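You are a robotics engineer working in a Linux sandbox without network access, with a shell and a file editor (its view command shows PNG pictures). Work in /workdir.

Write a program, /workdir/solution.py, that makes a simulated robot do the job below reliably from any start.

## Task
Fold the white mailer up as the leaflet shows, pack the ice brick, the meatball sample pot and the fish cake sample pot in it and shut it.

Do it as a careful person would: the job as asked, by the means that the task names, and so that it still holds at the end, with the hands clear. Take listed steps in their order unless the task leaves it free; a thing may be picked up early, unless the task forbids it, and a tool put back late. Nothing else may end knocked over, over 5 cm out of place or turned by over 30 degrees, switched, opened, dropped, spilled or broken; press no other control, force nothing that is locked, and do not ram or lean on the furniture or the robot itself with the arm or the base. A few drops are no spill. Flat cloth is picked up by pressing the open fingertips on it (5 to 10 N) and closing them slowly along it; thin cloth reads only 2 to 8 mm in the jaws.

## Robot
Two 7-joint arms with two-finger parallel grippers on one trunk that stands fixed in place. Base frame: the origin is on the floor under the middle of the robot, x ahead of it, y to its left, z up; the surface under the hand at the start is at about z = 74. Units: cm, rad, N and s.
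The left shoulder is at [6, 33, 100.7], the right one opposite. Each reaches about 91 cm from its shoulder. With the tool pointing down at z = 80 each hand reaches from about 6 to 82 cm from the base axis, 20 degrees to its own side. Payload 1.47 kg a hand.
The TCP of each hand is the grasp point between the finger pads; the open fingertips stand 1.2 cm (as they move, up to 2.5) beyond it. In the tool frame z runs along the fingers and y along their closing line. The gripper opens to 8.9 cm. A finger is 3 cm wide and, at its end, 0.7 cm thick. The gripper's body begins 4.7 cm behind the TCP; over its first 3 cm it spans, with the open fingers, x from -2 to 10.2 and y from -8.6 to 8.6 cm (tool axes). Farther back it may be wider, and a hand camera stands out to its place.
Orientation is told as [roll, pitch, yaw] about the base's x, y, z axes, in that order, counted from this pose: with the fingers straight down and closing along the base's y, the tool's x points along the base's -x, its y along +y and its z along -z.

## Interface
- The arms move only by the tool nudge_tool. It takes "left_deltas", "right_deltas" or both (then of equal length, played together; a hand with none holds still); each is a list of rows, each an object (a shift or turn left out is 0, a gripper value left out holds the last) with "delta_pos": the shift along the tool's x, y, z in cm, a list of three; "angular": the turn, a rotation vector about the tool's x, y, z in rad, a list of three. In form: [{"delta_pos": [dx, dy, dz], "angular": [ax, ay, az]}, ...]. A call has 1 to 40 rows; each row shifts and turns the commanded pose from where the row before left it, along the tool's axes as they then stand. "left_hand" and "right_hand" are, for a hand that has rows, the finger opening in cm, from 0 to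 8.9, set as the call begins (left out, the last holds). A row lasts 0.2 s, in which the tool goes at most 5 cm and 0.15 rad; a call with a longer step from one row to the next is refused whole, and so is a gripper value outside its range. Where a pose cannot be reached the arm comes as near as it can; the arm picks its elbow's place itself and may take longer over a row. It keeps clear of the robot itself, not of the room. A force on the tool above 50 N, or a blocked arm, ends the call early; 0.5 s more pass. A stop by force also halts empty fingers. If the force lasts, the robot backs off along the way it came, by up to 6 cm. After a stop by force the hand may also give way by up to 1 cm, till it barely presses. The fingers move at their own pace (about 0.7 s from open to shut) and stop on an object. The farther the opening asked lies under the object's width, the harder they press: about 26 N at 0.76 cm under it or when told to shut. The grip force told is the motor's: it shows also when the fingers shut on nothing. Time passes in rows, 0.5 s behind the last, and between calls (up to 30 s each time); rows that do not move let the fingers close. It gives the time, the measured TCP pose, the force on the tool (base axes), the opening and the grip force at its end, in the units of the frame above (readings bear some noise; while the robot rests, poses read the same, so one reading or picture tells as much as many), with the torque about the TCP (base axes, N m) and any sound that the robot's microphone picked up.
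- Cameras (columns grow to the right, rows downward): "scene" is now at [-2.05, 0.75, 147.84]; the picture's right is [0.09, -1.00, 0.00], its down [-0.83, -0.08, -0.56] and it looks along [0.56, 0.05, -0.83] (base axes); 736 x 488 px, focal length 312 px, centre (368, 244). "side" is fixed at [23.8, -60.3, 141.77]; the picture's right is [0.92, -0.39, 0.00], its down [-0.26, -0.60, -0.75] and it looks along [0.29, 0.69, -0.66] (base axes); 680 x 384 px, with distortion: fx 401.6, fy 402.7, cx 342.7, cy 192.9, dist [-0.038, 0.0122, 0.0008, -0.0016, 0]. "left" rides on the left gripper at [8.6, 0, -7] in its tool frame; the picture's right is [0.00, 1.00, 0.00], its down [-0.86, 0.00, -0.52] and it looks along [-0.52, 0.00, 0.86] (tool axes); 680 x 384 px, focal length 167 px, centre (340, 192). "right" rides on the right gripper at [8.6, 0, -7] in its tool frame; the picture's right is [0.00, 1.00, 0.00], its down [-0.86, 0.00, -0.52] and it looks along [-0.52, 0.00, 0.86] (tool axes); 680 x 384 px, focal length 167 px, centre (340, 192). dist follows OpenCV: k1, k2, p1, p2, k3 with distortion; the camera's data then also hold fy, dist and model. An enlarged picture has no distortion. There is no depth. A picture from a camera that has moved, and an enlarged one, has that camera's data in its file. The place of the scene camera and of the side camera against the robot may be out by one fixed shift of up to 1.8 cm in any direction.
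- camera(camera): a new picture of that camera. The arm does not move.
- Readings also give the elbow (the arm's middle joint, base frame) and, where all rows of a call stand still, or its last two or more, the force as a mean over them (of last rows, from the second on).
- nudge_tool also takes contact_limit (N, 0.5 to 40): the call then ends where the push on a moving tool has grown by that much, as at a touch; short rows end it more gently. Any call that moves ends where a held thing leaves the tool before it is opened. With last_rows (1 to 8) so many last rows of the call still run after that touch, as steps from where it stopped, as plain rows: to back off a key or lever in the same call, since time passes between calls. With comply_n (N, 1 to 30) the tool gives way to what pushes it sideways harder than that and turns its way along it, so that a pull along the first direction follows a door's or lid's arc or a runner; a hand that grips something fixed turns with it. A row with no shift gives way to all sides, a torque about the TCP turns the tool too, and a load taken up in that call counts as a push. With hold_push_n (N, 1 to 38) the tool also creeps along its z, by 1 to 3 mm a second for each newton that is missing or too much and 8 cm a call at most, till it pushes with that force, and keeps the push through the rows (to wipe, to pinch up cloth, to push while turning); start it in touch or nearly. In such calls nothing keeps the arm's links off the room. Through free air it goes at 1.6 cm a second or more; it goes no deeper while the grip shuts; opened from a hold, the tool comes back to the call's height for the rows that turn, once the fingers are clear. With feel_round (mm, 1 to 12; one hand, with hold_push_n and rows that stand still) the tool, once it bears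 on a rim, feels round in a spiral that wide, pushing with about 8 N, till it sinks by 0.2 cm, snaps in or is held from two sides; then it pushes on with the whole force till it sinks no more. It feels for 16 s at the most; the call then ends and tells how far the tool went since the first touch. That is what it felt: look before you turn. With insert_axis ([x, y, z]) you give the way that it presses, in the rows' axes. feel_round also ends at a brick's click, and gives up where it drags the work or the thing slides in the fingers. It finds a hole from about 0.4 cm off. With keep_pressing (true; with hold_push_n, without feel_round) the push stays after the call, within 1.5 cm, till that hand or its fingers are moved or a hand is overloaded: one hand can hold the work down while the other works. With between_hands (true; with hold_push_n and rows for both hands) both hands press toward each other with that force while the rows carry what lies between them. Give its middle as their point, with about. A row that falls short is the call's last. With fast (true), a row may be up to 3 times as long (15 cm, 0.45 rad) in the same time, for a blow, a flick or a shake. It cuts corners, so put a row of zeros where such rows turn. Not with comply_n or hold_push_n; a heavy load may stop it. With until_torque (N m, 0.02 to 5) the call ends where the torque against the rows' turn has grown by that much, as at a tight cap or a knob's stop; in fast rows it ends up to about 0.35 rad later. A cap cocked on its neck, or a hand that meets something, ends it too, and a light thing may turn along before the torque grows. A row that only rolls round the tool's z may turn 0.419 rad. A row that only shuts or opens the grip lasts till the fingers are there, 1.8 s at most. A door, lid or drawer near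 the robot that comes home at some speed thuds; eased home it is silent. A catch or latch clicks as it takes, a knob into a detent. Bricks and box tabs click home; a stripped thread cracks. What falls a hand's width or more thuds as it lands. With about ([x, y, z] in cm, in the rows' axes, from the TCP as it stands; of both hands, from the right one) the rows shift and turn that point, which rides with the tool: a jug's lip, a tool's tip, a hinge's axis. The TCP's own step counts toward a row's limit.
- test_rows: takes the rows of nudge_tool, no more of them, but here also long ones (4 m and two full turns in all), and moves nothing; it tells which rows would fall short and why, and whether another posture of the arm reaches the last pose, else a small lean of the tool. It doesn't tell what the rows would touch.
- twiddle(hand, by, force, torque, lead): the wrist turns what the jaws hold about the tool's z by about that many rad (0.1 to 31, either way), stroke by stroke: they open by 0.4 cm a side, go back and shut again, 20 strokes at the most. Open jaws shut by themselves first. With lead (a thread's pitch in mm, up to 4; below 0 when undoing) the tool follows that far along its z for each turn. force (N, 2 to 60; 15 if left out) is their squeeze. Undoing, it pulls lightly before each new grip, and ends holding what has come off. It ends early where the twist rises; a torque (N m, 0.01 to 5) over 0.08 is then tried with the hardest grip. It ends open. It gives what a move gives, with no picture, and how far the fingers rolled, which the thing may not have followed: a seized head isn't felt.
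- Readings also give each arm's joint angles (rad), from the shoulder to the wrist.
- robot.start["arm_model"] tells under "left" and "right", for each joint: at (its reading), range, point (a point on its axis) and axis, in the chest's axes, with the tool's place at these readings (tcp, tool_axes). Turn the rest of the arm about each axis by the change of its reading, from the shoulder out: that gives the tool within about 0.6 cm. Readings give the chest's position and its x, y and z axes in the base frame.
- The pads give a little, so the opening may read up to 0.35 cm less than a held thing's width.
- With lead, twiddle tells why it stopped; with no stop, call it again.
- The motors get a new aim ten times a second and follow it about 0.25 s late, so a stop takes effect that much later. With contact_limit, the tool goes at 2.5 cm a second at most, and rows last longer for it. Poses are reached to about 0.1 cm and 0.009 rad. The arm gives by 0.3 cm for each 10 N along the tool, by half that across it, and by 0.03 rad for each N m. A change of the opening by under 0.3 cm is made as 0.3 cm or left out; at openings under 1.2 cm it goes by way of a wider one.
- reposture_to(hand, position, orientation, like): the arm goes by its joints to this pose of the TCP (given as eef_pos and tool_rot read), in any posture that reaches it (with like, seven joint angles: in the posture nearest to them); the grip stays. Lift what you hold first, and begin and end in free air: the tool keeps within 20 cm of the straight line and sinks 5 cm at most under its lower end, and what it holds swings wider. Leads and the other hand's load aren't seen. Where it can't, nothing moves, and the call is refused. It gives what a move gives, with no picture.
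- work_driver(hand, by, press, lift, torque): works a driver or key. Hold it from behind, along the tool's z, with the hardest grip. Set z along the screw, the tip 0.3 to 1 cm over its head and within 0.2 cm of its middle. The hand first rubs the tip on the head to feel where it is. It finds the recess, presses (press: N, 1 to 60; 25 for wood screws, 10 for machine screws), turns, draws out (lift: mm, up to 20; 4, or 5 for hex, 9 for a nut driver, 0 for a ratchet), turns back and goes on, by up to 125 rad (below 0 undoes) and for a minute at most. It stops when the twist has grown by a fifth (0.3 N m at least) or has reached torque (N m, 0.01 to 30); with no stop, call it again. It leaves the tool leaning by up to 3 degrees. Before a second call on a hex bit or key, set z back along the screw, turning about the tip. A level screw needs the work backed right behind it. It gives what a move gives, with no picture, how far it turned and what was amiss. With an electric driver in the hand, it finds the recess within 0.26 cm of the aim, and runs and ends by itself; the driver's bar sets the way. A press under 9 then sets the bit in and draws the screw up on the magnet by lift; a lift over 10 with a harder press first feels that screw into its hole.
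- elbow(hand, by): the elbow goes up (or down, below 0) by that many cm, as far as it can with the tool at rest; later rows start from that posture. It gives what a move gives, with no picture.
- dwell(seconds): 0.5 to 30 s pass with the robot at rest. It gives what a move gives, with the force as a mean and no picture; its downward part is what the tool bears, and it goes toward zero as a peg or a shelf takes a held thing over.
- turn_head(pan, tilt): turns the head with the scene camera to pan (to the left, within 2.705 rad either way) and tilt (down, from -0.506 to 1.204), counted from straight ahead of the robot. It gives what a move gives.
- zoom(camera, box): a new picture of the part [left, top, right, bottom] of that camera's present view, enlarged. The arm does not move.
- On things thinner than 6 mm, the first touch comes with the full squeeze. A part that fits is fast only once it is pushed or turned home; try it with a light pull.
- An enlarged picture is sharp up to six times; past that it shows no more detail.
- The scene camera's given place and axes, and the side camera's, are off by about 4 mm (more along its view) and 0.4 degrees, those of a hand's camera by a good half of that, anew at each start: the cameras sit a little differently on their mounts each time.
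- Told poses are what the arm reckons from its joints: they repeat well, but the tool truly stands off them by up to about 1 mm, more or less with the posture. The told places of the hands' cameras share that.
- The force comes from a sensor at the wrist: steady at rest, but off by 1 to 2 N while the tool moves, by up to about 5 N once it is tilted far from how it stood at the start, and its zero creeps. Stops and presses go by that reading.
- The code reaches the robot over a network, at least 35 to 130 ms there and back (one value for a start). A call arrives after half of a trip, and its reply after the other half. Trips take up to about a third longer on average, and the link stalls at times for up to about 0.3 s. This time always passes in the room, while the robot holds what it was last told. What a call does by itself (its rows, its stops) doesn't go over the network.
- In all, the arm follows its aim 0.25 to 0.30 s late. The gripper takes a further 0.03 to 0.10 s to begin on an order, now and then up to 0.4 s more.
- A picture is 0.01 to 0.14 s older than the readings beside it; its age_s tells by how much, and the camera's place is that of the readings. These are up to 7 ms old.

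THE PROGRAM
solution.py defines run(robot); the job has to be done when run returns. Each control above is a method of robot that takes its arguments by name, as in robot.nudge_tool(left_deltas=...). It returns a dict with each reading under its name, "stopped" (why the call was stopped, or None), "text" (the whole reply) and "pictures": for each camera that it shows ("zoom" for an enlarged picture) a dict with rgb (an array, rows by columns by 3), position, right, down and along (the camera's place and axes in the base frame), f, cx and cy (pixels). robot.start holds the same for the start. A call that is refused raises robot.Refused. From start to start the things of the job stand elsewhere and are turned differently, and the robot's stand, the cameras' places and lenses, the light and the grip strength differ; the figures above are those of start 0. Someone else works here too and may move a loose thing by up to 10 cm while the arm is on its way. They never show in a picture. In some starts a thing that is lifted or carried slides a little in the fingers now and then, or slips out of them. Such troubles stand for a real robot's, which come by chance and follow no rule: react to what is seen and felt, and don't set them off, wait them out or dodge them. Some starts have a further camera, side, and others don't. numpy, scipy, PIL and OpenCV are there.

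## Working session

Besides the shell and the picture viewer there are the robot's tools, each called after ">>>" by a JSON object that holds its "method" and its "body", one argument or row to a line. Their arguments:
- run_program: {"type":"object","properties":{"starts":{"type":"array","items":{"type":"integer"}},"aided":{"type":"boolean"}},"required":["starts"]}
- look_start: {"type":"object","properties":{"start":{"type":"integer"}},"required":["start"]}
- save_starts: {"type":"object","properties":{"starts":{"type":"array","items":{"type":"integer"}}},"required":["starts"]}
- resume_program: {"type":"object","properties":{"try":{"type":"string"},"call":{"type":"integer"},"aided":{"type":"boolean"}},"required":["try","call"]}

Start 0 reads:
t: 0.0
left_eef_pos: [40.17, 35.28, 105.84]
left_tool_rot: [-0.002, -0.002, -0.002]
left_contact_force: [0.0, 0.0, 0.0]
left_wrist_torque: [0.0, 0.0, 0.0]
left_width: 8.88
left_grasp_force: 0.1
left_joint angles: [-1.098, -0.703, 0.735, 2.197, 0.452, 1.51, 2.616]
left_elbow: [1.91, 17.21, 125.59]
right_eef_pos: [46.17, -2.83, 104.12]
right_tool_rot: [-0.001, 0.002, 0.0]
right_contact_force: [0.0, 0.0, 0.0]
right_wrist_torque: [0.0, 0.0, 0.0]
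right_width: 8.88
right_grasp_force: 0.1
right_joint angles: [0.482, 0.08, 0.171, 1.733, -0.014, 1.33, -2.487]
right_elbow: [12.21, -28.69, 129.5]
chest position: [0.0, -0.01, 100.71]
chest axes: [[1.0, 0.0, 0.0], [0.0, 1.0, 0.0], [0.0, 0.0, 1.0]]
head pan, tilt: [0.091, 0.977]
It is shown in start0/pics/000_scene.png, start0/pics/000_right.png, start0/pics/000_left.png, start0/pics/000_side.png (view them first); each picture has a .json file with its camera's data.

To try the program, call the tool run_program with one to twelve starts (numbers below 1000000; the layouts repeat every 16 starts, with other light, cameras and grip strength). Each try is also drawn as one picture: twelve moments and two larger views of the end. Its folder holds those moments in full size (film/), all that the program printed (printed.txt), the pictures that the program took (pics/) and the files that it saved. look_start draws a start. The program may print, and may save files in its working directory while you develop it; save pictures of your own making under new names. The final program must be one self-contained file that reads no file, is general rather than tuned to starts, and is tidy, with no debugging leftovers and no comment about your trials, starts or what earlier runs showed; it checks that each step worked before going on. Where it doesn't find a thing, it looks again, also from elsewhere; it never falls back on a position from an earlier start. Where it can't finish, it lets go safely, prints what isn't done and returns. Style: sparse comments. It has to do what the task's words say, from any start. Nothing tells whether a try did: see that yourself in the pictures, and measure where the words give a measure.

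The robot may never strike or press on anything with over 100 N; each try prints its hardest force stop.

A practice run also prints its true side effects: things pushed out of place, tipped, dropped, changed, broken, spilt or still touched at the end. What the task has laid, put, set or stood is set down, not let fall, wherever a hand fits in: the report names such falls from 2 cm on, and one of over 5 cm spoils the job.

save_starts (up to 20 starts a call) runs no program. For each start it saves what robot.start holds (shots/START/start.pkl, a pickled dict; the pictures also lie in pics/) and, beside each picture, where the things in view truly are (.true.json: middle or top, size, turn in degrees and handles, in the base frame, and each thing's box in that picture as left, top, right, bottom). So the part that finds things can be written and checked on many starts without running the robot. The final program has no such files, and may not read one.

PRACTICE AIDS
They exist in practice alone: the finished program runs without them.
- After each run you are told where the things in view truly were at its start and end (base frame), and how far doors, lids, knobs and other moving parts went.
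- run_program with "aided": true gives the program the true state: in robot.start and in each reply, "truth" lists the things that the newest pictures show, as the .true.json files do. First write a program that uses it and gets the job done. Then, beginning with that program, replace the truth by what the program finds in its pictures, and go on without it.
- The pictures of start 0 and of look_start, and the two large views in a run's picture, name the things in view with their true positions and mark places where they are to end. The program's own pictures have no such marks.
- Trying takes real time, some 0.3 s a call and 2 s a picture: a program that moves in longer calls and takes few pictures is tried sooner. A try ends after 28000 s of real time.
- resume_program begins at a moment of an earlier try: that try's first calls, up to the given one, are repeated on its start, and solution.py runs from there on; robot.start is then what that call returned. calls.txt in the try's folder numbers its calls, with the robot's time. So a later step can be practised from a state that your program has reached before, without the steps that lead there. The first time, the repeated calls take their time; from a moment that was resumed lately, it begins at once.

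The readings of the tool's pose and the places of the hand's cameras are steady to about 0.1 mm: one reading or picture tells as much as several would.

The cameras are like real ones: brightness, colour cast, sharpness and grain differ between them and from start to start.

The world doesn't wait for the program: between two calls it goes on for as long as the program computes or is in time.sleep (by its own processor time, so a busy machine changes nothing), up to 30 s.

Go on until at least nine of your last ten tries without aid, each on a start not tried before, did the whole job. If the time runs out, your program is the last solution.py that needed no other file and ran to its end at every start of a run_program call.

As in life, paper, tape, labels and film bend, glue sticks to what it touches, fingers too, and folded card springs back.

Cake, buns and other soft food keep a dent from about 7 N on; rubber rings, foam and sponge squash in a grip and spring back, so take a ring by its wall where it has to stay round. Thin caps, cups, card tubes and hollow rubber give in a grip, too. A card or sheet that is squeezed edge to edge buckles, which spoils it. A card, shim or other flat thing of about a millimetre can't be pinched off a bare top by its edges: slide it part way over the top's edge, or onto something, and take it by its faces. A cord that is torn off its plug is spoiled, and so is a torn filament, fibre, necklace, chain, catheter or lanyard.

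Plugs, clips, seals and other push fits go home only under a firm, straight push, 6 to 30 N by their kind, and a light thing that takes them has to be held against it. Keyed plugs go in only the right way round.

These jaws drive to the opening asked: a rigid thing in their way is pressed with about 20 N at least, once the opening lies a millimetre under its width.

```bash
cd /workdir; ls -laR . | head -60; for f in start0/pics/*.json; do echo $f; cat $f; echo; done; nproc; free -g; python3 -V
```

```text
.:
total 16
drwxr-xr-x  4 agent agent 4096 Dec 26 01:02 .
drwxr-xr-x 22 root  root  4096 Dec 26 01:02 ..
drwxr-xr-x  2 agent agent 4096 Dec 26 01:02 pics
drwxr-xr-x  3 agent agent 4096 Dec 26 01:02 start0

./pics:
total 8
drwxr-xr-x 2 agent agent 4096 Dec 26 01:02 .
drwxr-xr-x 4 agent agent 4096 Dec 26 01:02 ..

./start0:
total 12
drwxr-xr-x 3 agent agent 4096 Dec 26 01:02 .
drwxr-xr-x 4 agent agent 4096 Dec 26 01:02 ..
drwxr-xr-x 2 agent agent 4096 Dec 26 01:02 pics

./start0/pics:
total 1696
drwxr-xr-x 2 agent agent   4096 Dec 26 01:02 .
drwxr-xr-x 3 agent agent   4096 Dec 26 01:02 ..
-rw-r--r-- 1 agent agent    192 Jan  1  1970 000_left.json
-rw-r--r-- 1 agent agent 370162 Jan  1  1970 000_left.png
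-rw-r--r-- 1 agent agent    190 Jan  1  1970 000_right.json
-rw-r--r-- 1 agent agent 378186 Jan  1  1970 000_right.png
-rw-r--r-- 1 agent agent    194 Jan  1  1970 000_scene.json
-rw-r--r-- 1 agent agent 556437 Jan  1  1970 000_scene.png
-rw-r--r-- 1 agent agent    273 Jan  1  1970 000_side.json
-rw-r--r-- 1 agent agent 399950 Jan  1  1970 000_side.png
start0/pics/000_left.json
{"position": [31.64, 35.28, 112.9], "right": [0.0024, 1.0, -0.0017], "down": [0.854, -0.0012, 0.5203], "along": [0.5203, -0.0028, -0.854], "f": 167.1, "cx": 340.0, "cy": 192.0, "age_s": 0.048}
start0/pics/000_right.json
{"position": [37.53, -2.92, 111.13], "right": [-0.0003, 1.0, -0.001], "down": [0.856, 0.0008, 0.517], "along": [0.517, -0.0007, -0.856], "f": 167.1, "cx": 340.0, "cy": 192.0, "age_s": 0.018}
start0/pics/000_scene.json
{"position": [-2.05, 0.75, 147.84], "right": [0.0912, -0.9958, 0.0], "down": [-0.8258, -0.0757, -0.5589], "along": [0.5565, 0.051, -0.8293], "f": 312.5, "cx": 368.0, "cy": 244.0, "age_s": 0.043}
start0/pics/000_side.json
{"position": [23.8, -60.3, 141.77], "right": [0.9205, -0.3908, 0.0], "down": [-0.2564, -0.6039, -0.7547], "along": [0.2949, 0.6947, -0.6561], "f": 401.6, "cx": 342.7, "cy": 192.9, "fy": 402.7, "dist": [-0.038, 0.0122, 0.0008, -0.0016, 0], "model": "radial", "age_s": 0.059}
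2
               total        used        free      shared  buff/cache   available
Mem:               3           0           3           0           0           3
Swap:              0           0           0
Python 3.13.15
```

View /workdir/start0/pics/000_scene.png

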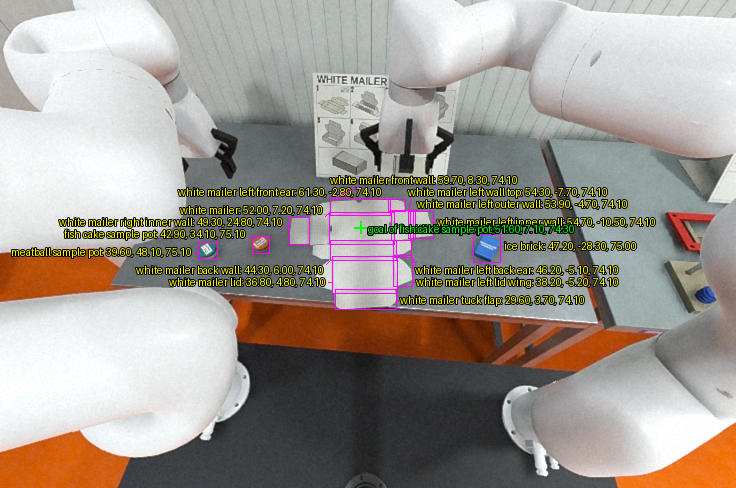

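View /workdir/start0/pics/000_right.png

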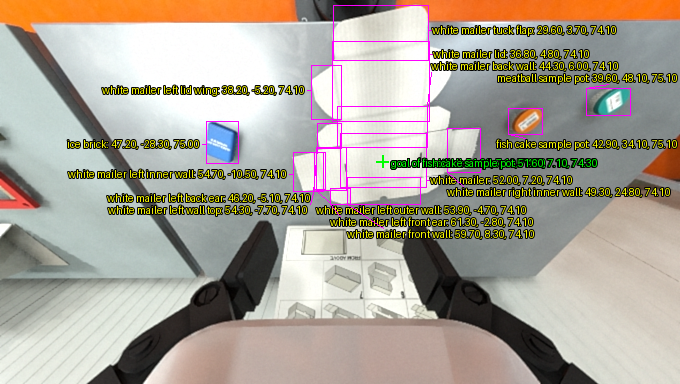

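View /workdir/start0/pics/000_left.png

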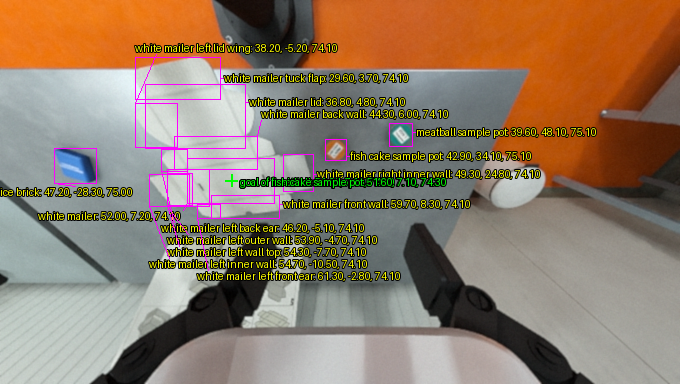

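View /workdir/start0/pics/000_side.png

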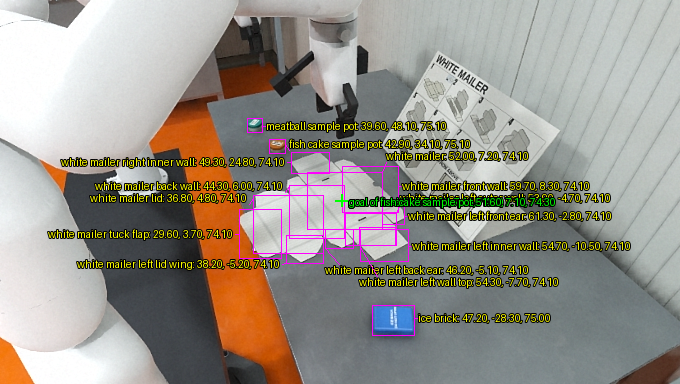

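>>> {"method": "save_starts", "body": {
  "starts": [0,1,2,3,4,5,6,7,8,9,10,11,12,13,14,15]
}}

```text
shots/0: start.pkl, pics/000_scene.true.json, pics/000_right.true.json, pics/000_left.true.json, pics/000_side.true.json
shots/1: start.pkl, pics/000_scene.true.json, pics/000_right.true.json, pics/000_left.true.json, pics/000_side.true.json
shots/2: start.pkl, pics/000_scene.true.json, pics/000_right.true.json, pics/000_left.true.json, pics/000_side.true.json
shots/3: start.pkl, pics/000_scene.true.json, pics/000_right.true.json, pics/000_left.true.json, pics/000_side.true.json
shots/4: start.pkl, pics/000_scene.true.json, pics/000_right.true.json, pics/000_left.true.json, pics/000_side.true.json
shots/5: start.pkl, pics/000_scene.true.json, pics/000_right.true.json, pics/000_left.true.json, pics/000_side.true.json
shots/6: start.pkl, pics/000_scene.true.json, pics/000_right.true.json, pics/000_left.true.json, pics/000_side.true.json
shots/7: start.pkl, pics/000_scene.true.json, pics/000_right.true.json, pics/000_left.true.json, pics/000_side.true.json
shots/8: start.pkl, pics/000_scene.true.json, pics/000_right.true.json, pics/000_left.true.json, pics/000_side.true.json
shots/9: start.pkl, pics/000_scene.true.json, pics/000_right.true.json, pics/000_left.true.json, pics/000_side.true.json
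shots/10: start.pkl, pics/000_scene.true.json, pics/000_right.true.json, pics/000_left.true.json, pics/000_side.true.json
shots/11: start.pkl, pics/000_scene.true.json, pics/000_right.true.json, pics/000_left.true.json, pics/000_side.true.json
shots/12: start.pkl, pics/000_scene.true.json, pics/000_right.true.json, pics/000_left.true.json, pics/000_side.true.json
shots/13: start.pkl, pics/000_scene.true.json, pics/000_right.true.json, pics/000_left.true.json, pics/000_side.true.json
shots/14: start.pkl, pics/000_scene.true.json, pics/000_right.true.json, pics/000_left.true.json, pics/000_side.true.json
shots/15: start.pkl, pics/000_scene.true.json, pics/000_right.true.json, pics/000_left.true.json, pics/000_side.true.json
```

```bash
cd /workdir; ls -R shots/0; cat shots/0/pics/000_scene.true.json; python3 -c "
import pickle
d=pickle.load(open('shots/0/start.pkl','rb'))
for k,v in d.items():
    if k=='pictures':
        for c,p in v.items(): print(c,{a:(b.shape if hasattr(b,'shape') else b) for a,b in p.items()})
    else: print(k,':',v)
"; pip list 2>/dev/null
```

```text
shots/0:
pics
start.pkl

shots/0/pics:
000_left.json
000_left.png
000_left.true.json
000_right.json
000_right.png
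000_right.true.json
000_scene.json
000_scene.png
000_scene.true.json
000_side.json
000_side.png
000_side.true.json
{"time_s": 0.0, "things": [{"name": "white mailer", "centre": [52.0, 7.2, 74.1], "size": [18.6, 10.3, 0.3], "yaw": 99.0, "tilt": 0, "foot_top_z": [74.0, 74.3], "box": [329, 212, 394, 244]}, {"name": "ice brick", "centre": [47.2, -28.3, 75.0], "size": [5.2, 7.5, 2.0], "yaw": 64.0, "tilt": 0, "foot_top_z": [74.0, 76.0], "box": [473, 234, 500, 262]}, {"name": "white mailer inside", "top": [51.6, 7.1, 74.3], "size": [14.2, 7.6], "yaw": 99.0}, {"name": "meatball sample pot", "centre": [39.6, 48.1, 75.1], "size": [4.6, 4.6, 2.2], "yaw": -134.0, "tilt": 0, "foot_top_z": [74.0, 76.2], "box": [198, 242, 217, 259]}, {"name": "fish cake sample pot", "centre": [42.9, 34.1, 75.1], "size": [4.6, 4.6, 2.2], "yaw": 141.0, "tilt": 0, "foot_top_z": [74.0, 76.2], "box": [252, 236, 269, 253]}, {"name": "white mailer left back ear", "centre": [46.2, -5.1, 74.1], "handles": [[46.8, -6.7, 74.1]], "moves": "turns", "axis": [-0.99, -0.15, 0.0], "pivot": [45.6, -2.9, 74.1], "now": 0.0, "shut_open": [90.0, 0.0], "box": [393, 240, 411, 255]}, {"name": "white mailer left outer wall", "centre": [53.9, -4.7, 74.1], "moves": "turns", "axis": [-0.99, -0.15, 0.0], "pivot": [53.4, -2.1, 74.1], "now": -0.0, "shut_open": [90.0, 0.0], "box": [391, 210, 413, 240]}, {"name": "white mailer left lid wing", "centre": [38.2, -5.2, 74.1], "handles": [[37.4, -7.0, 74.1]], "moves": "turns", "axis": [-0.99, -0.15, 0.0], "pivot": [38.2, -3.3, 74.1], "now": 0.0, "shut_open": [90.0, 0.0], "box": [393, 257, 412, 286]}, {"name": "white mailer back wall", "centre": [44.3, 6.0, 74.1], "moves": "turns", "axis": [-0.15, 0.99, 0.0], "pivot": [46.9, 6.4, 74.1], "now": -0.0, "shut_open": [90.0, 0.0], "box": [330, 240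, 396, 260]}, {"name": "white mailer left wall top", "centre": [54.3, -7.7, 74.1], "moves": "turns", "axis": [-0.99, -0.15, 0.0], "pivot": [54.2, -7.3, 74.1], "now": -0.0, "shut_open": [90.0, 0.0], "box": [408, 211, 415, 238]}, {"name": "white mailer left inner wall", "centre": [54.7, -10.5, 74.1], "handles": [[55.0, -12.3, 74.1]], "moves": "turns", "axis": [-0.99, -0.15, 0.0], "pivot": [54.4, -8.0, 74.1], "now": -0.0, "shut_open": [90.0, 0.0], "box": [410, 211, 433, 238]}, {"name": "white mailer lid", "centre": [36.8, 4.8, 74.1], "moves": "turns", "axis": [-0.15, 0.99, 0.0], "pivot": [41.7, 5.6, 74.1], "now": -0.0, "shut_open": [90.0, 0.0], "box": [332, 256, 397, 293]}, {"name": "white mailer left front ear", "centre": [61.3, -2.8, 74.1], "handles": [[61.2, -4.5, 74.1]], "moves": "turns", "axis": [-0.99, -0.15, 0.0], "pivot": [61.2, -0.5, 74.1], "now": -0.0, "shut_open": [90.0, 0.0], "box": [388, 199, 405, 211]}, {"name": "white mailer right inner wall", "centre": [49.3, 24.8, 74.1], "handles": [[49.1, 26.6, 74.1]], "moves": "turns", "axis": [0.99, 0.15, 0.0], "pivot": [49.7, 22.3, 74.1], "now": 0.0, "shut_open": [90.0, 0.0], "box": [289, 217, 309, 244]}, {"name": "white mailer front wall", "centre": [59.7, 8.3, 74.1], "moves": "turns", "axis": [0.15, -0.99, 0.0], "pivot": [57.1, 7.9, 74.1], "now": 0.0, "shut_open": [90.0, 0.0], "box": [330, 199, 390, 215]}, {"name": "white mailer tuck flap", "centre": [29.6, 3.7, 74.1], "handles": [[28.1, 3.5, 74.1]], "moves": "turns", "axis": [-0.15, 0.99, 0.0], "pivot": [31.9, 4.1, 74.1], "now": -0.0, "shut_open": [90.0, 0.0], "box": [335, 289, 396, 309]}]}stopped : None
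text : t: 0.0
left_eef_pos: [40.17, 35.28, 105.84]
left_tool_rot: [-0.002, -0.002, -0.002]
left_contact_force: [0.0, 0.0, 0.0]
left_wrist_torque: [0.0, 0.0, 0.0]
left_width: 8.88
left_grasp_force: 0.1
left_joint angles: [-1.098, -0.703, 0.735, 2.197, 0.452, 1.51, 2.616]
left_elbow: [1.91, 17.21, 125.59]
right_eef_pos: [46.17, -2.83, 104.12]
right_tool_rot: [-0.001, 0.002, 0.0]
right_contact_force: [0.0, 0.0, 0.0]
right_wrist_torque: [0.0, 0.0, 0.0]
right_width: 8.88
right_grasp_force: 0.1
right_joint angles: [0.482, 0.08, 0.171, 1.733, -0.014, 1.33, -2.487]
right_elbow: [12.21, -28.69, 129.5]
chest position: [0.0, -0.01, 100.71]
chest axes: [[1.0, 0.0, 0.0], [0.0, 1.0, 0.0], [0.0, 0.0, 1.0]]
head pan, tilt: [0.091, 0.977]
t : 0.0
left_eef_pos : [40.17, 35.28, 105.84]
left_tool_rot : [-0.002, -0.002, -0.002]
left_contact_force : [0.0, 0.0, 0.0]
left_wrist_torque : [0.0, 0.0, 0.0]
left_width : 8.88
left_grasp_force : 0.1
left_joint angles : [-1.098, -0.703, 0.735, 2.197, 0.452, 1.51, 2.616]
left_elbow : [1.91, 17.21, 125.59]
right_eef_pos : [46.17, -2.83, 104.12]
right_tool_rot : [-0.001, 0.002, 0.0]
right_contact_force : [0.0, 0.0, 0.0]
right_wrist_torque : [0.0, 0.0, 0.0]
right_width : 8.88
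right_grasp_force : 0.1
right_joint angles : [0.482, 0.08, 0.171, 1.733, -0.014, 1.33, -2.487]
right_elbow : [12.21, -28.69, 129.5]
chest position : [0.0, -0.01, 100.71]
chest axes : [[1.0, 0.0, 0.0], [0.0, 1.0, 0.0], [0.0, 0.0, 1.0]]
head pan, tilt : [0.091, 0.977]
scene {'position': (3,), 'right': (3,), 'down': (3,), 'along': (3,), 'f': 312.5, 'cx': 368.0, 'cy': 244.0, 'age_s': 0.043, 'rgb': (488, 736, 3)}
right {'position': (3,), 'right': (3,), 'down': (3,), 'along': (3,), 'f': 167.1, 'cx': 340.0, 'cy': 192.0, 'age_s': 0.018, 'rgb': (384, 680, 3)}
left {'position': (3,), 'right': (3,), 'down': (3,), 'along': (3,), 'f': 167.1, 'cx': 340.0, 'cy': 192.0, 'age_s': 0.048, 'rgb': (384, 680, 3)}
side {'position': (3,), 'right': (3,), 'down': (3,), 'along': (3,), 'f': 401.6, 'cx': 342.7, 'cy': 192.9, 'fy': 402.7, 'dist': (5,), 'model': 'radial', 'age_s': 0.059, 'rgb': (384, 680, 3)}
arm_model : {'left': {'at': [-1.09764, -0.70302, 0.73478, 2.19754, 0.45187, 1.51058, 2.61695], 'range': [[-3.05433, 3.05433], [-2.02458, 2.05949], [-3.05433, 3.05433], [-0.05236, 3.15905], [-3.05433, 3.05433], [-1.65806, 3.10669], [-3.05433, 3.05433]], 'point': [[6.0, 33.0, 0.0], [6.0, 33.0, 0.0], [-2.63, 16.14, 22.35], [1.85, 17.18, 24.87], [33.52, 31.53, 29.82], [33.52, 31.53, 29.82], [40.13, 35.31, 20.13]], 'axis': [[0.0, 0.0, -1.0], [-0.8901, 0.4557, 0.0], [0.2946, 0.5755, -0.7629], [-0.4274, 0.7934, 0.4334], [-0.8651, -0.4982, 0.0589], [-0.4992, 0.8665, -0.0028], [-0.0026, 0.0018, 1.0]], 'slides': [False, False, False, False, False, False, False], 'tcp': [40.17, 35.28, 5.15], 'tool_axes': [[-1.0, 0.002, -0.0026], [0.002, 1.0, -0.0018], [0.0026, -0.0018, -1.0]]}, 'right': {'at': [0.48101, 0.08011, 0.17122, 1.73346, -0.01414, 1.33029, -2.48709], 'range': [[-3.05433, 3.05433], [-2.02458, 2.05949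], [-3.05433, 3.05433], [-0.05236, 3.15905], [-3.05433, 3.05433], [-1.65806, 3.10669], [-3.05433, 3.05433]], 'point': [[6.0, -33.0, 0.0], [6.0, -33.0, 0.0], [8.08, -31.91, 29.21], [12.24, -28.74, 28.79], [40.15, -7.43, 28.12], [40.15, -7.43, 28.12], [46.16, -2.81, 18.41]], 'axis': [[0.0, 0.0, 1.0], [-0.4627, 0.8865, 0.0], [0.071, 0.0371, 0.9968], [-0.6065, 0.795, 0.0136], [0.77, 0.5915, -0.2393], [-0.6092, 0.793, -0.0002], [-0.0009, -0.0009, -1.0]], 'slides': [False, False, False, False, False, False, False], 'tcp': [46.15, -2.82, 3.43], 'tool_axes': [[-1.0, -0.0005, 0.0009], [-0.0005, 1.0, -0.0009], [-0.0009, -0.0009, -1.0]]}}
```

```bash
cd /workdir; python3 -c "
import pickle,json,glob
for s in range(16):
    d=pickle.load(open(f'shots/{s}/start.pkl','rb'))
    th={}
    for f in glob.glob(f'shots/{s}/pics/*.true.json'):
        for t in json.load(open(f))['things']: th[t['name']]=t
    print(s, list(d['pictures']), d['left_eef_pos'], d['right_eef_pos'], d['chest position'], d['head pan, tilt'])
    for n,t in th.items():
        if 'moves' not in t: print('    ',n,t.get('centre',t.get('top')),t['size'],t['yaw'])
    print('    ',[n.replace('white mailer ','') for n,t in th.items() if 'moves' in t])
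"
python3 -c "
from PIL import Image
ims=[Image.open(f'/workdir/shots/{s}/pics/000_scene.png') for s in range(16)]
print([i.size for i in ims])
for k in range(2):
    W=Image.new('RGB',(736*2,330*4))
    for j in range(8):
        W.paste(ims[k*8+j].crop((0,40,736,370)),((j%2)*736,(j//2)*330))
    W.save(f'/tmp/m{k}.png')
"; python3 -c "import numpy,scipy,cv2,PIL;print(numpy.__version__,scipy.__version__,cv2.__version__,PIL.__version__)"; python3 -c "import matplotlib" ; python3 -c "import mujoco"; which gcc g++
```

```text
0 ['scene', 'right', 'left', 'side'] [40.17, 35.28, 105.84] [46.17, -2.83, 104.12] [0.0, -0.01, 100.71] [0.091, 0.977]
     white mailer [52.0, 7.2, 74.1] [18.6, 10.3, 0.3] 99.0
     ice brick [47.2, -28.3, 75.0] [5.2, 7.5, 2.0] 64.0
     white mailer inside [51.6, 7.1, 74.3] [14.2, 7.6] 99.0
     meatball sample pot [39.6, 48.1, 75.1] [4.6, 4.6, 2.2] -134.0
     fish cake sample pot [42.9, 34.1, 75.1] [4.6, 4.6, 2.2] 141.0
     ['left back ear', 'left outer wall', 'left lid wing', 'back wall', 'left wall top', 'left inner wall', 'lid', 'left front ear', 'right inner wall', 'front wall', 'tuck flap']
1 ['scene', 'right', 'left', 'side'] [40.55, 22.3, 106.25] [44.22, -13.66, 101.64] [-0.02, 0.0, 100.68] [-0.072, 0.674]
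     white mailer [64.6, 7.7, 74.1] [18.6, 10.3, 0.3] 136.0
     ice brick [64.8, -22.5, 75.0] [5.2, 7.5, 2.0] 145.0
     white mailer inside [64.3, 7.4, 74.3] [14.2, 7.6] 136.0
     meatball sample pot [61.4, 36.9, 75.1] [4.6, 4.6, 2.2] 132.0
     fish cake sample pot [57.6, 28.7, 75.1] [4.6, 4.6, 2.2] 109.0
     ['tuck flap', 'lid', 'left lid wing', 'right lid wing', 'right inner wall', 'right wall top', 'back wall', 'right back ear', 'right outer wall', 'left back ear', 'right front ear']
2 ['scene', 'right', 'left', 'side'] [43.61, 30.77, 100.24] [44.1, -13.98, 103.95] [0.0, 0.0, 100.68] [-0.028, 0.963]
     white mailer [58.2, 0.5, 74.1] [18.6, 10.3, 0.3] -33.0
     ice brick [46.6, -21.0, 75.0] [5.2, 7.5, 2.0] -139.0
     white mailer inside [58.5, 0.8, 74.3] [14.2, 7.6] -33.0
     meatball sample pot [57.6, 32.4, 75.1] [4.6, 4.6, 2.2] 135.0
     fish cake sample pot [39.6, 27.7, 75.1] [4.6, 4.6, 2.2] -141.0
     ['left lid wing', 'front wall', 'left back ear', 'left front ear', 'left inner wall', 'left wall top', 'right front ear', 'left outer wall', 'lid', 'right outer wall', 'tuck flap']
3 ['scene', 'right', 'left', 'side'] [41.57, 20.45, 105.31] [43.94, -14.65, 100.91] [0.01, 0.01, 100.69] [-0.34, 0.909]
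     white mailer [38.8, -4.6, 74.1] [18.6, 10.3, 0.3] -67.0
     ice brick [39.5, -27.9, 75.0] [5.2, 7.5, 2.0] -95.0
     white mailer inside [39.2, -4.5, 74.3] [14.2, 7.6] -67.0
     meatball sample pot [60.1, 22.6, 75.1] [4.6, 4.6, 2.2] -88.0
     fish cake sample pot [47.7, 18.6, 75.1] [4.6, 4.6, 2.2] -61.0
     ['right outer wall', 'right wall top', 'right inner wall', 'right back ear', 'right front ear', 'back wall', 'front wall', 'right lid wing', 'lid', 'left back ear', 'left lid wing']
4 ['scene', 'right', 'left', 'side'] [43.19, 16.63, 101.03] [43.47, -16.02, 104.19] [-0.01, 0.0, 100.71] [0.035, 0.853]
     white mailer [61.9, -8.2, 74.1] [18.6, 10.3, 0.3] 18.0
     ice brick [64.0, -40.8, 75.0] [5.2, 7.5, 2.0] -60.0
     white mailer inside [61.7, -7.8, 74.3] [14.2, 7.6] 18.0
     meatball sample pot [71.8, 21.1, 75.1] [4.6, 4.6, 2.2] -156.0
     fish cake sample pot [54.9, 36.0, 75.1] [4.6, 4.6, 2.2] -102.0
     ['tuck flap', 'left inner wall', 'left lid wing', 'left wall top', 'left outer wall', 'lid', 'left front ear', 'left back ear', 'back wall', 'right lid wing', 'front wall']
5 ['scene', 'right', 'left', 'side'] [43.32, 35.35, 105.92] [46.22, -2.24, 103.55] [-0.01, -0.0, 100.69] [0.234, 0.941]
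     white mailer [43.1, 8.5, 74.1] [18.6, 10.3, 0.3] -108.0
     ice brick [53.6, -20.0, 75.0] [5.2, 7.5, 2.0] -176.0
     white mailer inside [43.5, 8.4, 74.3] [14.2, 7.6] -108.0
     meatball sample pot [46.5, 38.8, 75.1] [4.6, 4.6, 2.2] 41.0
     fish cake sample pot [62.6, 31.2, 75.1] [4.6, 4.6, 2.2] -63.0
     ['right back ear', 'right outer wall', 'right wall top', 'right lid wing', 'back wall', 'right inner wall', 'lid', 'right front ear', 'left inner wall', 'front wall', 'left wall top']
6 ['scene', 'right', 'left', 'side'] [49.85, 31.7, 103.12] [43.56, -15.37, 100.98] [0.01, -0.0, 100.71] [0.0, 0.932]
     white mailer [51.9, 0.0, 74.1] [18.6, 10.3, 0.3] 31.0
     ice brick [56.1, -29.4, 75.0] [5.2, 7.5, 2.0] -104.0
     white mailer inside [51.7, 0.3, 74.3] [14.2, 7.6] 31.0
     meatball sample pot [57.2, 32.9, 75.1] [4.6, 4.6, 2.2] 94.0
     fish cake sample pot [60.9, 25.2, 75.1] [4.6, 4.6, 2.2] 167.0
     ['left front ear', 'left wall top', 'left inner wall', 'left outer wall', 'front wall', 'left back ear', 'right lid wing', 'tuck flap', 'lid', 'back wall', 'right back ear']
7 ['scene', 'right', 'left', 'side'] [41.79, 19.98, 103.03] [43.62, -15.5, 105.54] [0.0, 0.01, 100.69] [-0.07, 0.998]
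     white mailer [55.6, 3.2, 74.1] [18.6, 10.3, 0.3] -132.0
     ice brick [56.5, -18.6, 75.0] [5.2, 7.5, 2.0] 49.0
     white mailer inside [55.9, 2.9, 74.3] [14.2, 7.6] -132.0
     meatball sample pot [38.1, 22.9, 75.1] [4.6, 4.6, 2.2] -151.0
     fish cake sample pot [46.5, 21.5, 75.1] [4.6, 4.6, 2.2] -110.0
     ['right inner wall', 'front wall', 'right wall top', 'left front ear', 'right outer wall', 'right back ear', 'right front ear', 'right lid wing', 'left outer wall', 'left wall top', 'back wall']
8 ['scene', 'right', 'left', 'side'] [38.47, 25.68, 106.56] [45.46, -8.77, 101.17] [-0.01, -0.0, 100.7] [0.014, 0.955]
     white mailer [51.5, 2.0, 74.1] [18.6, 10.3, 0.3] 57.0
     ice brick [62.5, -19.9, 75.0] [5.2, 7.5, 2.0] -37.0
     white mailer inside [51.1, 2.2, 74.3] [14.2, 7.6] 57.0
     meatball sample pot [67.2, 25.5, 75.1] [4.6, 4.6, 2.2] 176.0
     fish cake sample pot [41.1, 28.1, 75.1] [4.6, 4.6, 2.2] 156.0
     ['left outer wall', 'left wall top', 'left inner wall', 'left front ear', 'left back ear', 'front wall', 'back wall', 'left lid wing', 'right lid wing', 'lid', 'tuck flap']
9 ['scene', 'right', 'left', 'side'] [43.6, 15.6, 106.92] [46.0, -28.35, 100.92] [-0.02, -0.01, 100.71] [-0.257, 0.963]
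     white mailer [45.7, -10.3, 74.1] [18.6, 10.3, 0.3] 106.0
     ice brick [35.5, -33.3, 75.0] [5.2, 7.5, 2.0] 116.0
     white mailer inside [45.3, -10.4, 74.3] [14.2, 7.6] 106.0
     meatball sample pot [50.5, 14.8, 75.1] [4.6, 4.6, 2.2] -77.0
     fish cake sample pot [35.1, 17.3, 75.1] [4.6, 4.6, 2.2] -105.0
     ['left inner wall', 'left wall top', 'left back ear', 'left outer wall', 'left lid wing', 'left front ear', 'back wall', 'lid', 'right inner wall', 'front wall', 'right wall top']
10 ['scene', 'right', 'left', 'side'] [41.29, 20.92, 104.86] [45.45, -8.8, 103.5] [0.02, -0.02, 100.7] [0.086, 1.052]
     white mailer [40.2, -2.8, 74.1] [18.6, 10.3, 0.3] -133.0
     ice brick [35.4, -23.4, 75.0] [5.2, 7.5, 2.0] -9.0
     white mailer inside [40.5, -3.1, 74.3] [14.2, 7.6] -133.0
     meatball sample pot [44.2, 28.1, 75.1] [4.6, 4.6, 2.2] 123.0
     fish cake sample pot [36.1, 31.9, 75.1] [4.6, 4.6, 2.2] 161.0
     ['back wall', 'lid', 'right back ear', 'right lid wing', 'left back ear', 'left lid wing', 'right outer wall', 'left front ear', 'tuck flap', 'left outer wall', 'front wall']
11 ['scene', 'right', 'left', 'side'] [36.16, 28.91, 108.25] [56.07, -1.64, 97.66] [0.02, -0.0, 100.7] [0.044, 1.002]
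     white mailer [47.3, 11.0, 74.1] [18.6, 10.3, 0.3] 169.0
     ice brick [43.9, -25.9, 75.0] [5.2, 7.5, 2.0] 10.0
     white mailer inside [47.2, 10.6, 74.3] [14.2, 7.6] 169.0
     meatball sample pot [41.8, 29.3, 75.1] [4.6, 4.6, 2.2] -6.0
     fish cake sample pot [37.8, 40.1, 75.1] [4.6, 4.6, 2.2] -57.0
     leaflet [78.4, 3.5, 87.3] [42.0, 19.3, 26.5] -93.0
     ['left back ear', 'left lid wing', 'left outer wall', 'back wall', 'left wall top', 'lid', 'left inner wall', 'tuck flap', 'left front ear', 'front wall']
12 ['scene', 'right', 'left', 'side'] [54.73, 34.47, 102.52] [45.54, -7.99, 99.92] [-0.01, -0.01, 100.69] [0.021, 1.028]
     white mailer [44.2, 3.7, 74.1] [18.6, 10.3, 0.3] -1.0
     ice brick [48.2, -25.8, 75.0] [5.2, 7.5, 2.0] -89.0
     white mailer inside [44.2, 4.1, 74.3] [14.2, 7.6] -1.0
     meatball sample pot [48.3, 36.9, 75.1] [4.6, 4.6, 2.2] -32.0
     fish cake sample pot [33.8, 36.5, 75.1] [4.6, 4.6, 2.2] 129.0
     ['front wall', 'right front ear', 'left front ear', 'right outer wall', 'tuck flap', 'right wall top', 'left outer wall', 'right lid wing', 'back wall', 'right inner wall', 'left wall top']
13 ['scene', 'right', 'left', 'side'] [44.19, 13.71, 99.8] [41.29, -20.93, 105.42] [-0.0, 0.0, 100.69] [-0.148, 0.944]
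     white mailer [57.7, -10.3, 74.1] [18.6, 10.3, 0.3] -21.0
     ice brick [58.3, -39.4, 75.0] [5.2, 7.5, 2.0] 16.0
     white mailer inside [57.8, -9.9, 74.3] [14.2, 7.6] -21.0
     meatball sample pot [46.0, 18.8, 75.1] [4.6, 4.6, 2.2] -147.0
     fish cake sample pot [55.9, 20.4, 75.1] [4.6, 4.6, 2.2] -178.0
     ['left lid wing', 'left back ear', 'left inner wall', 'left wall top', 'left front ear', 'left outer wall', 'lid', 'tuck flap', 'front wall', 'back wall', 'right front ear']
14 ['scene', 'right', 'left', 'side'] [39.13, 24.72, 105.7] [42.89, -17.39, 100.6] [0.0, -0.0, 100.7] [0.042, 1.019]
     white mailer [41.3, 1.4, 74.1] [18.6, 10.3, 0.3] -90.0
     ice brick [39.3, -34.6, 75.0] [5.2, 7.5, 2.0] 115.0
     white mailer inside [41.7, 1.4, 74.3] [14.2, 7.6] -90.0
     meatball sample pot [49.0, 31.0, 75.1] [4.6, 4.6, 2.2] 112.0
     fish cake sample pot [29.4, 22.3, 75.1] [4.6, 4.6, 2.2] -35.0
     ['right inner wall', 'right wall top', 'right outer wall', 'right back ear', 'right front ear', 'right lid wing', 'left inner wall', 'left wall top', 'back wall', 'left outer wall', 'front wall']
15 ['scene', 'right', 'left', 'side'] [45.21, 28.54, 103.8] [44.63, -12.26, 105.5] [-0.01, -0.0, 100.68] [-0.063, 0.984]
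     white mailer [60.1, 4.2, 74.1] [18.6, 10.3, 0.3] 62.0
     ice brick [55.9, -28.0, 75.0] [5.2, 7.5, 2.0] -68.0
     white mailer inside [59.7, 4.4, 74.3] [14.2, 7.6] 62.0
     meatball sample pot [60.4, 32.4, 75.1] [4.6, 4.6, 2.2] 102.0
     fish cake sample pot [39.5, 31.6, 75.1] [4.6, 4.6, 2.2] 82.0
     ['right lid wing', 'left inner wall', 'left wall top', 'tuck flap', 'left back ear', 'left outer wall', 'lid', 'right back ear', 'left lid wing', 'left front ear', 'back wall']
[(736, 488), (736, 488), (736, 488), (736, 488), (736, 488), (736, 488), (736, 488), (736, 488), (736, 488), (736, 488), (736, 488), (736, 488), (736, 488), (736, 488), (736, 488), (736, 488)]
2.3.5 1.16.1 4.12.0 12.3.0Traceback (most recent call last):
  File "<string>", line 1, in <module>
    import matplotlib
ModuleNotFoundError: No module named 'matplotlib'
which: no gcc in (/usr/local/sbin:/usr/local/bin:/usr/sbin:/usr/bin:/sbin:/bin)
which: no g++ in (/usr/local/sbin:/usr/local/bin:/usr/sbin:/usr/bin:/sbin:/bin)
```

View /tmp/m0.png

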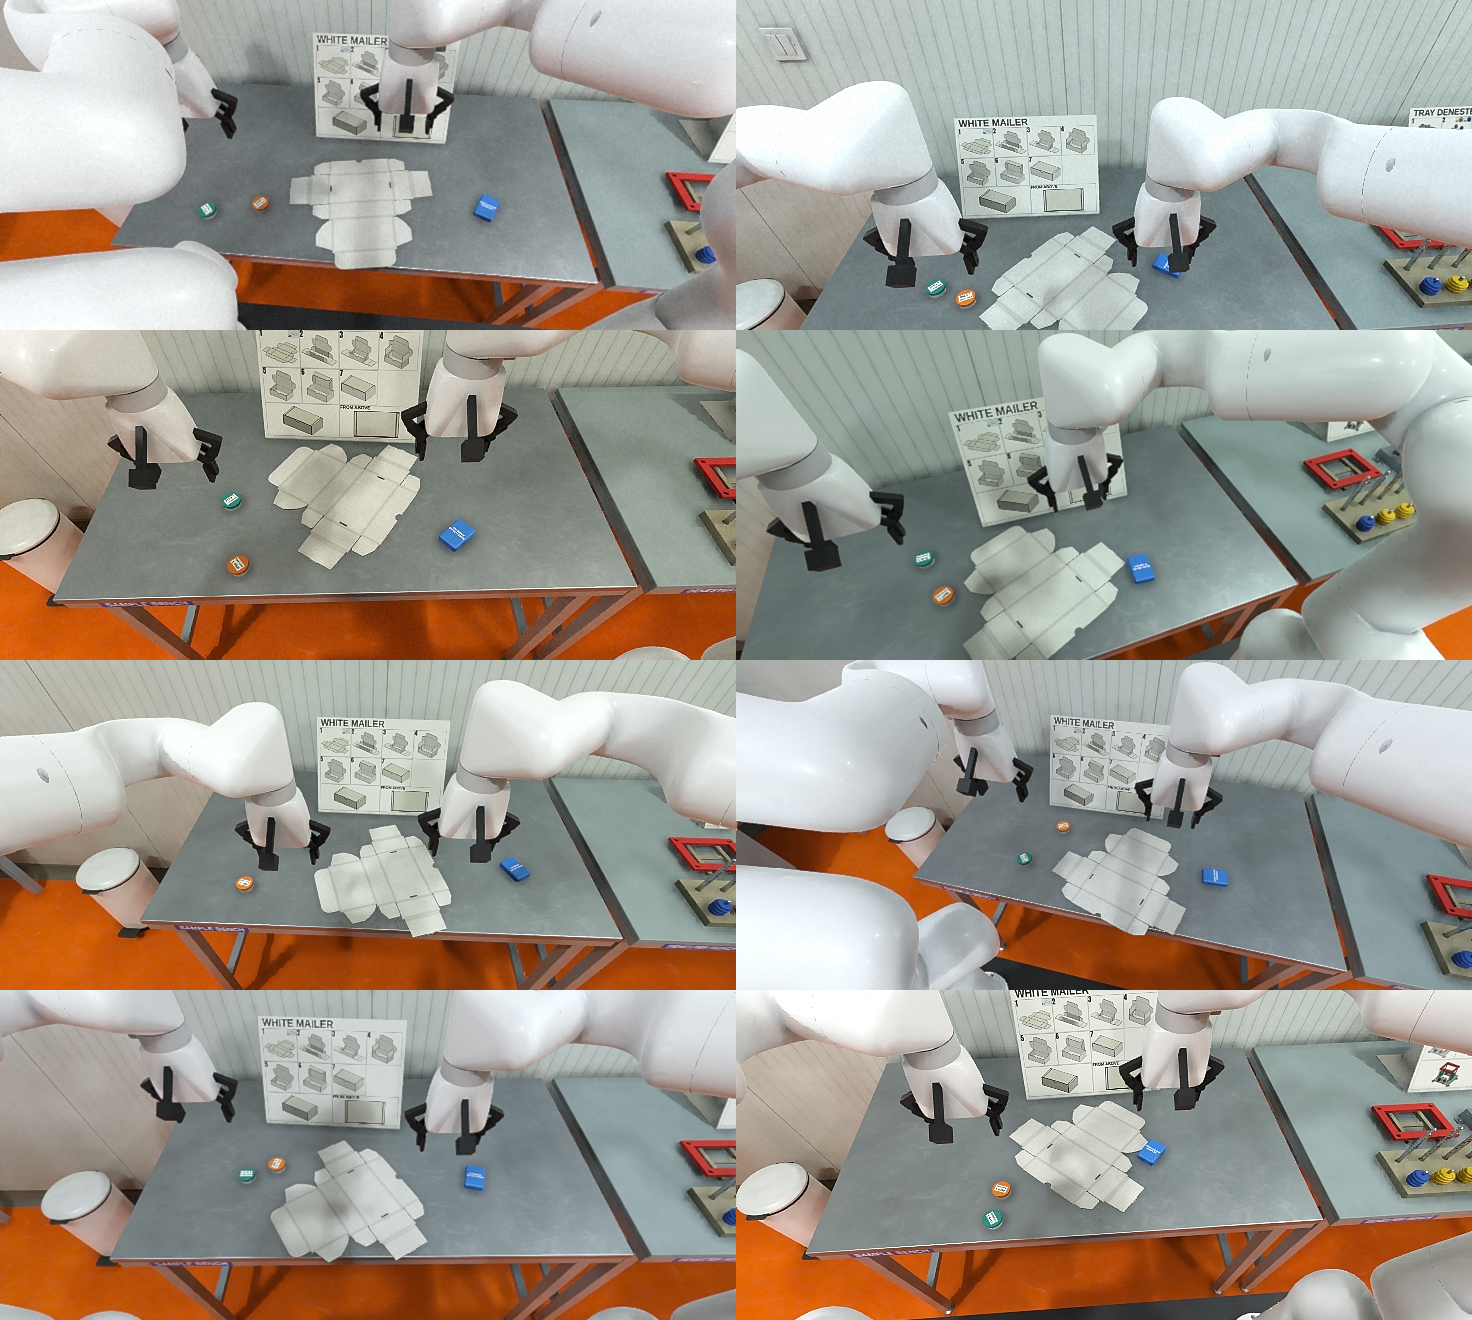

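View /tmp/m1.png

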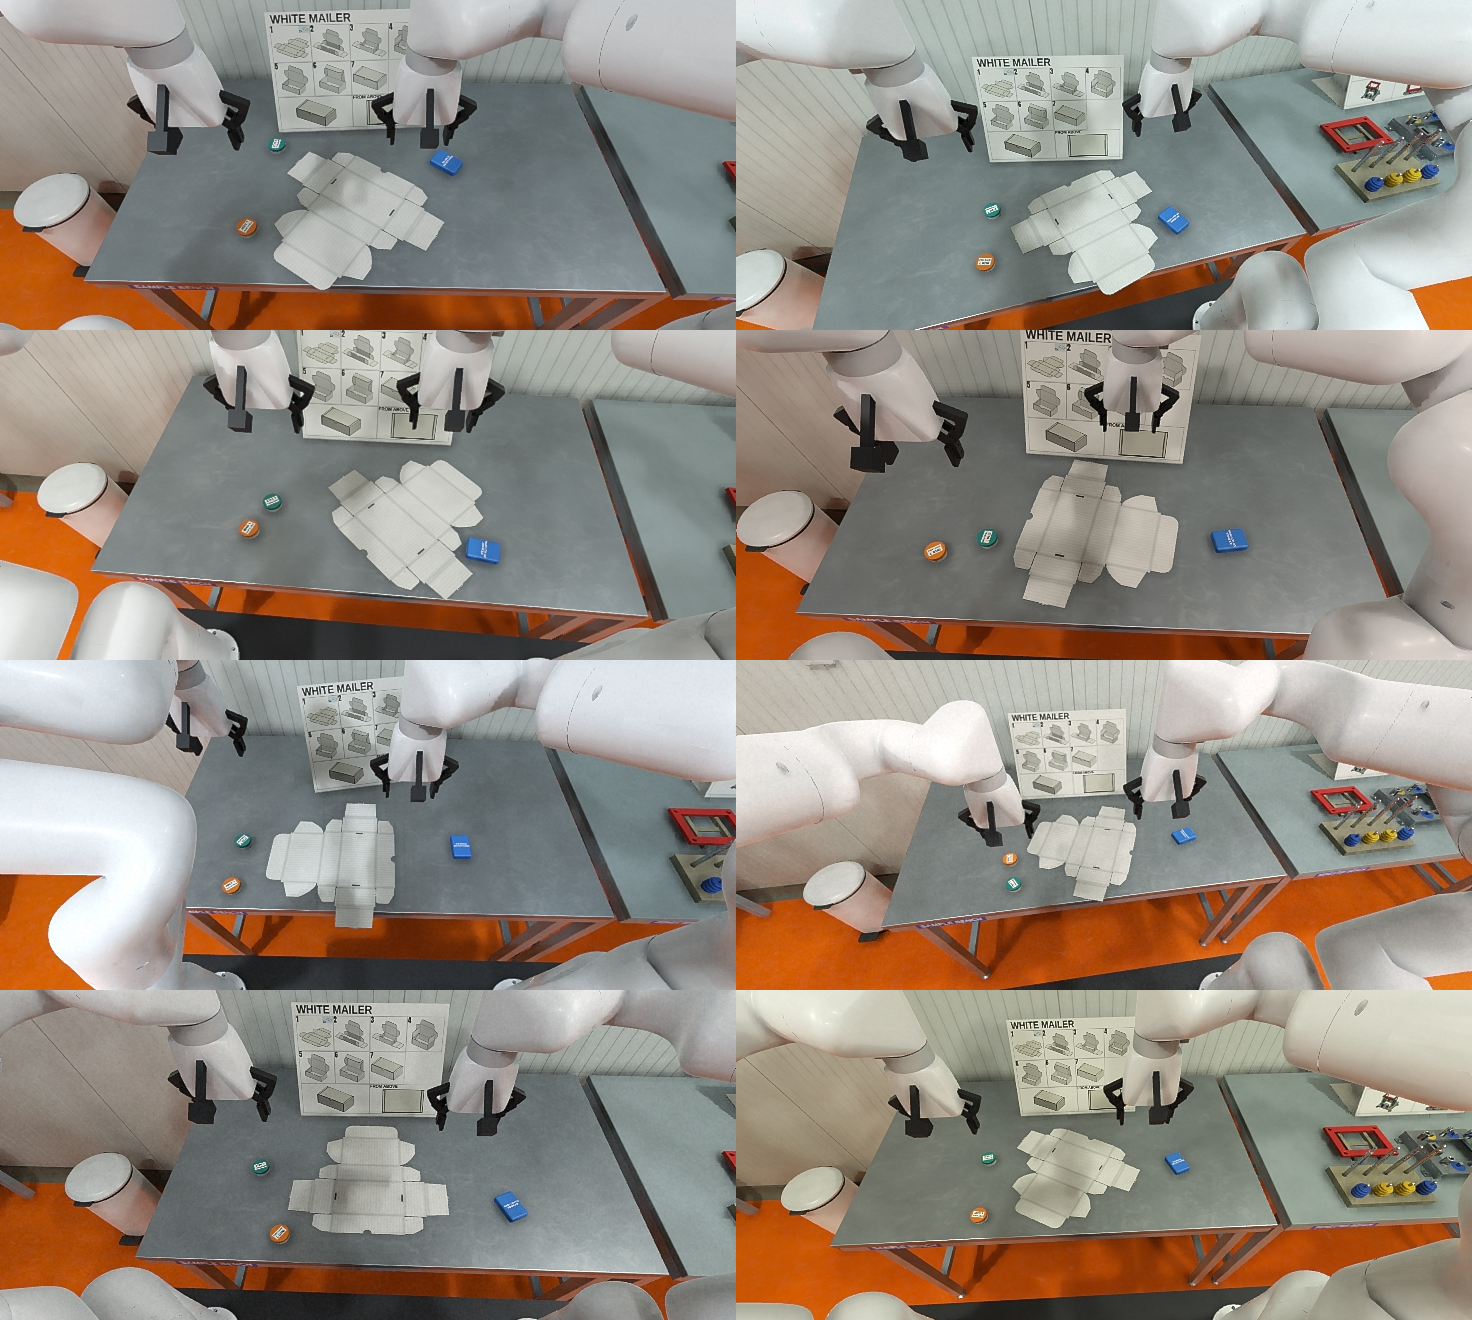

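```bash
cd /workdir; cat > solution.py <<'E'
from PIL import Image
def run(robot):
    for i,box in enumerate([[285,40,445,150],[290,55,365,105],[355,55,430,105],[290,95,365,145],[355,95,430,160],[280,155,460,290],[300,215,400,285],[360,210,460,280],[310,155,430,235]]):
        r=robot.zoom(camera='scene',box=box)
        p=r['pictures']['zoom']
        print({k:(v.shape if k=='rgb' else v) for k,v in p.items()})
        print(r['text'])
    print([a for a in dir(robot)])
E
```

```text
(no output)
```

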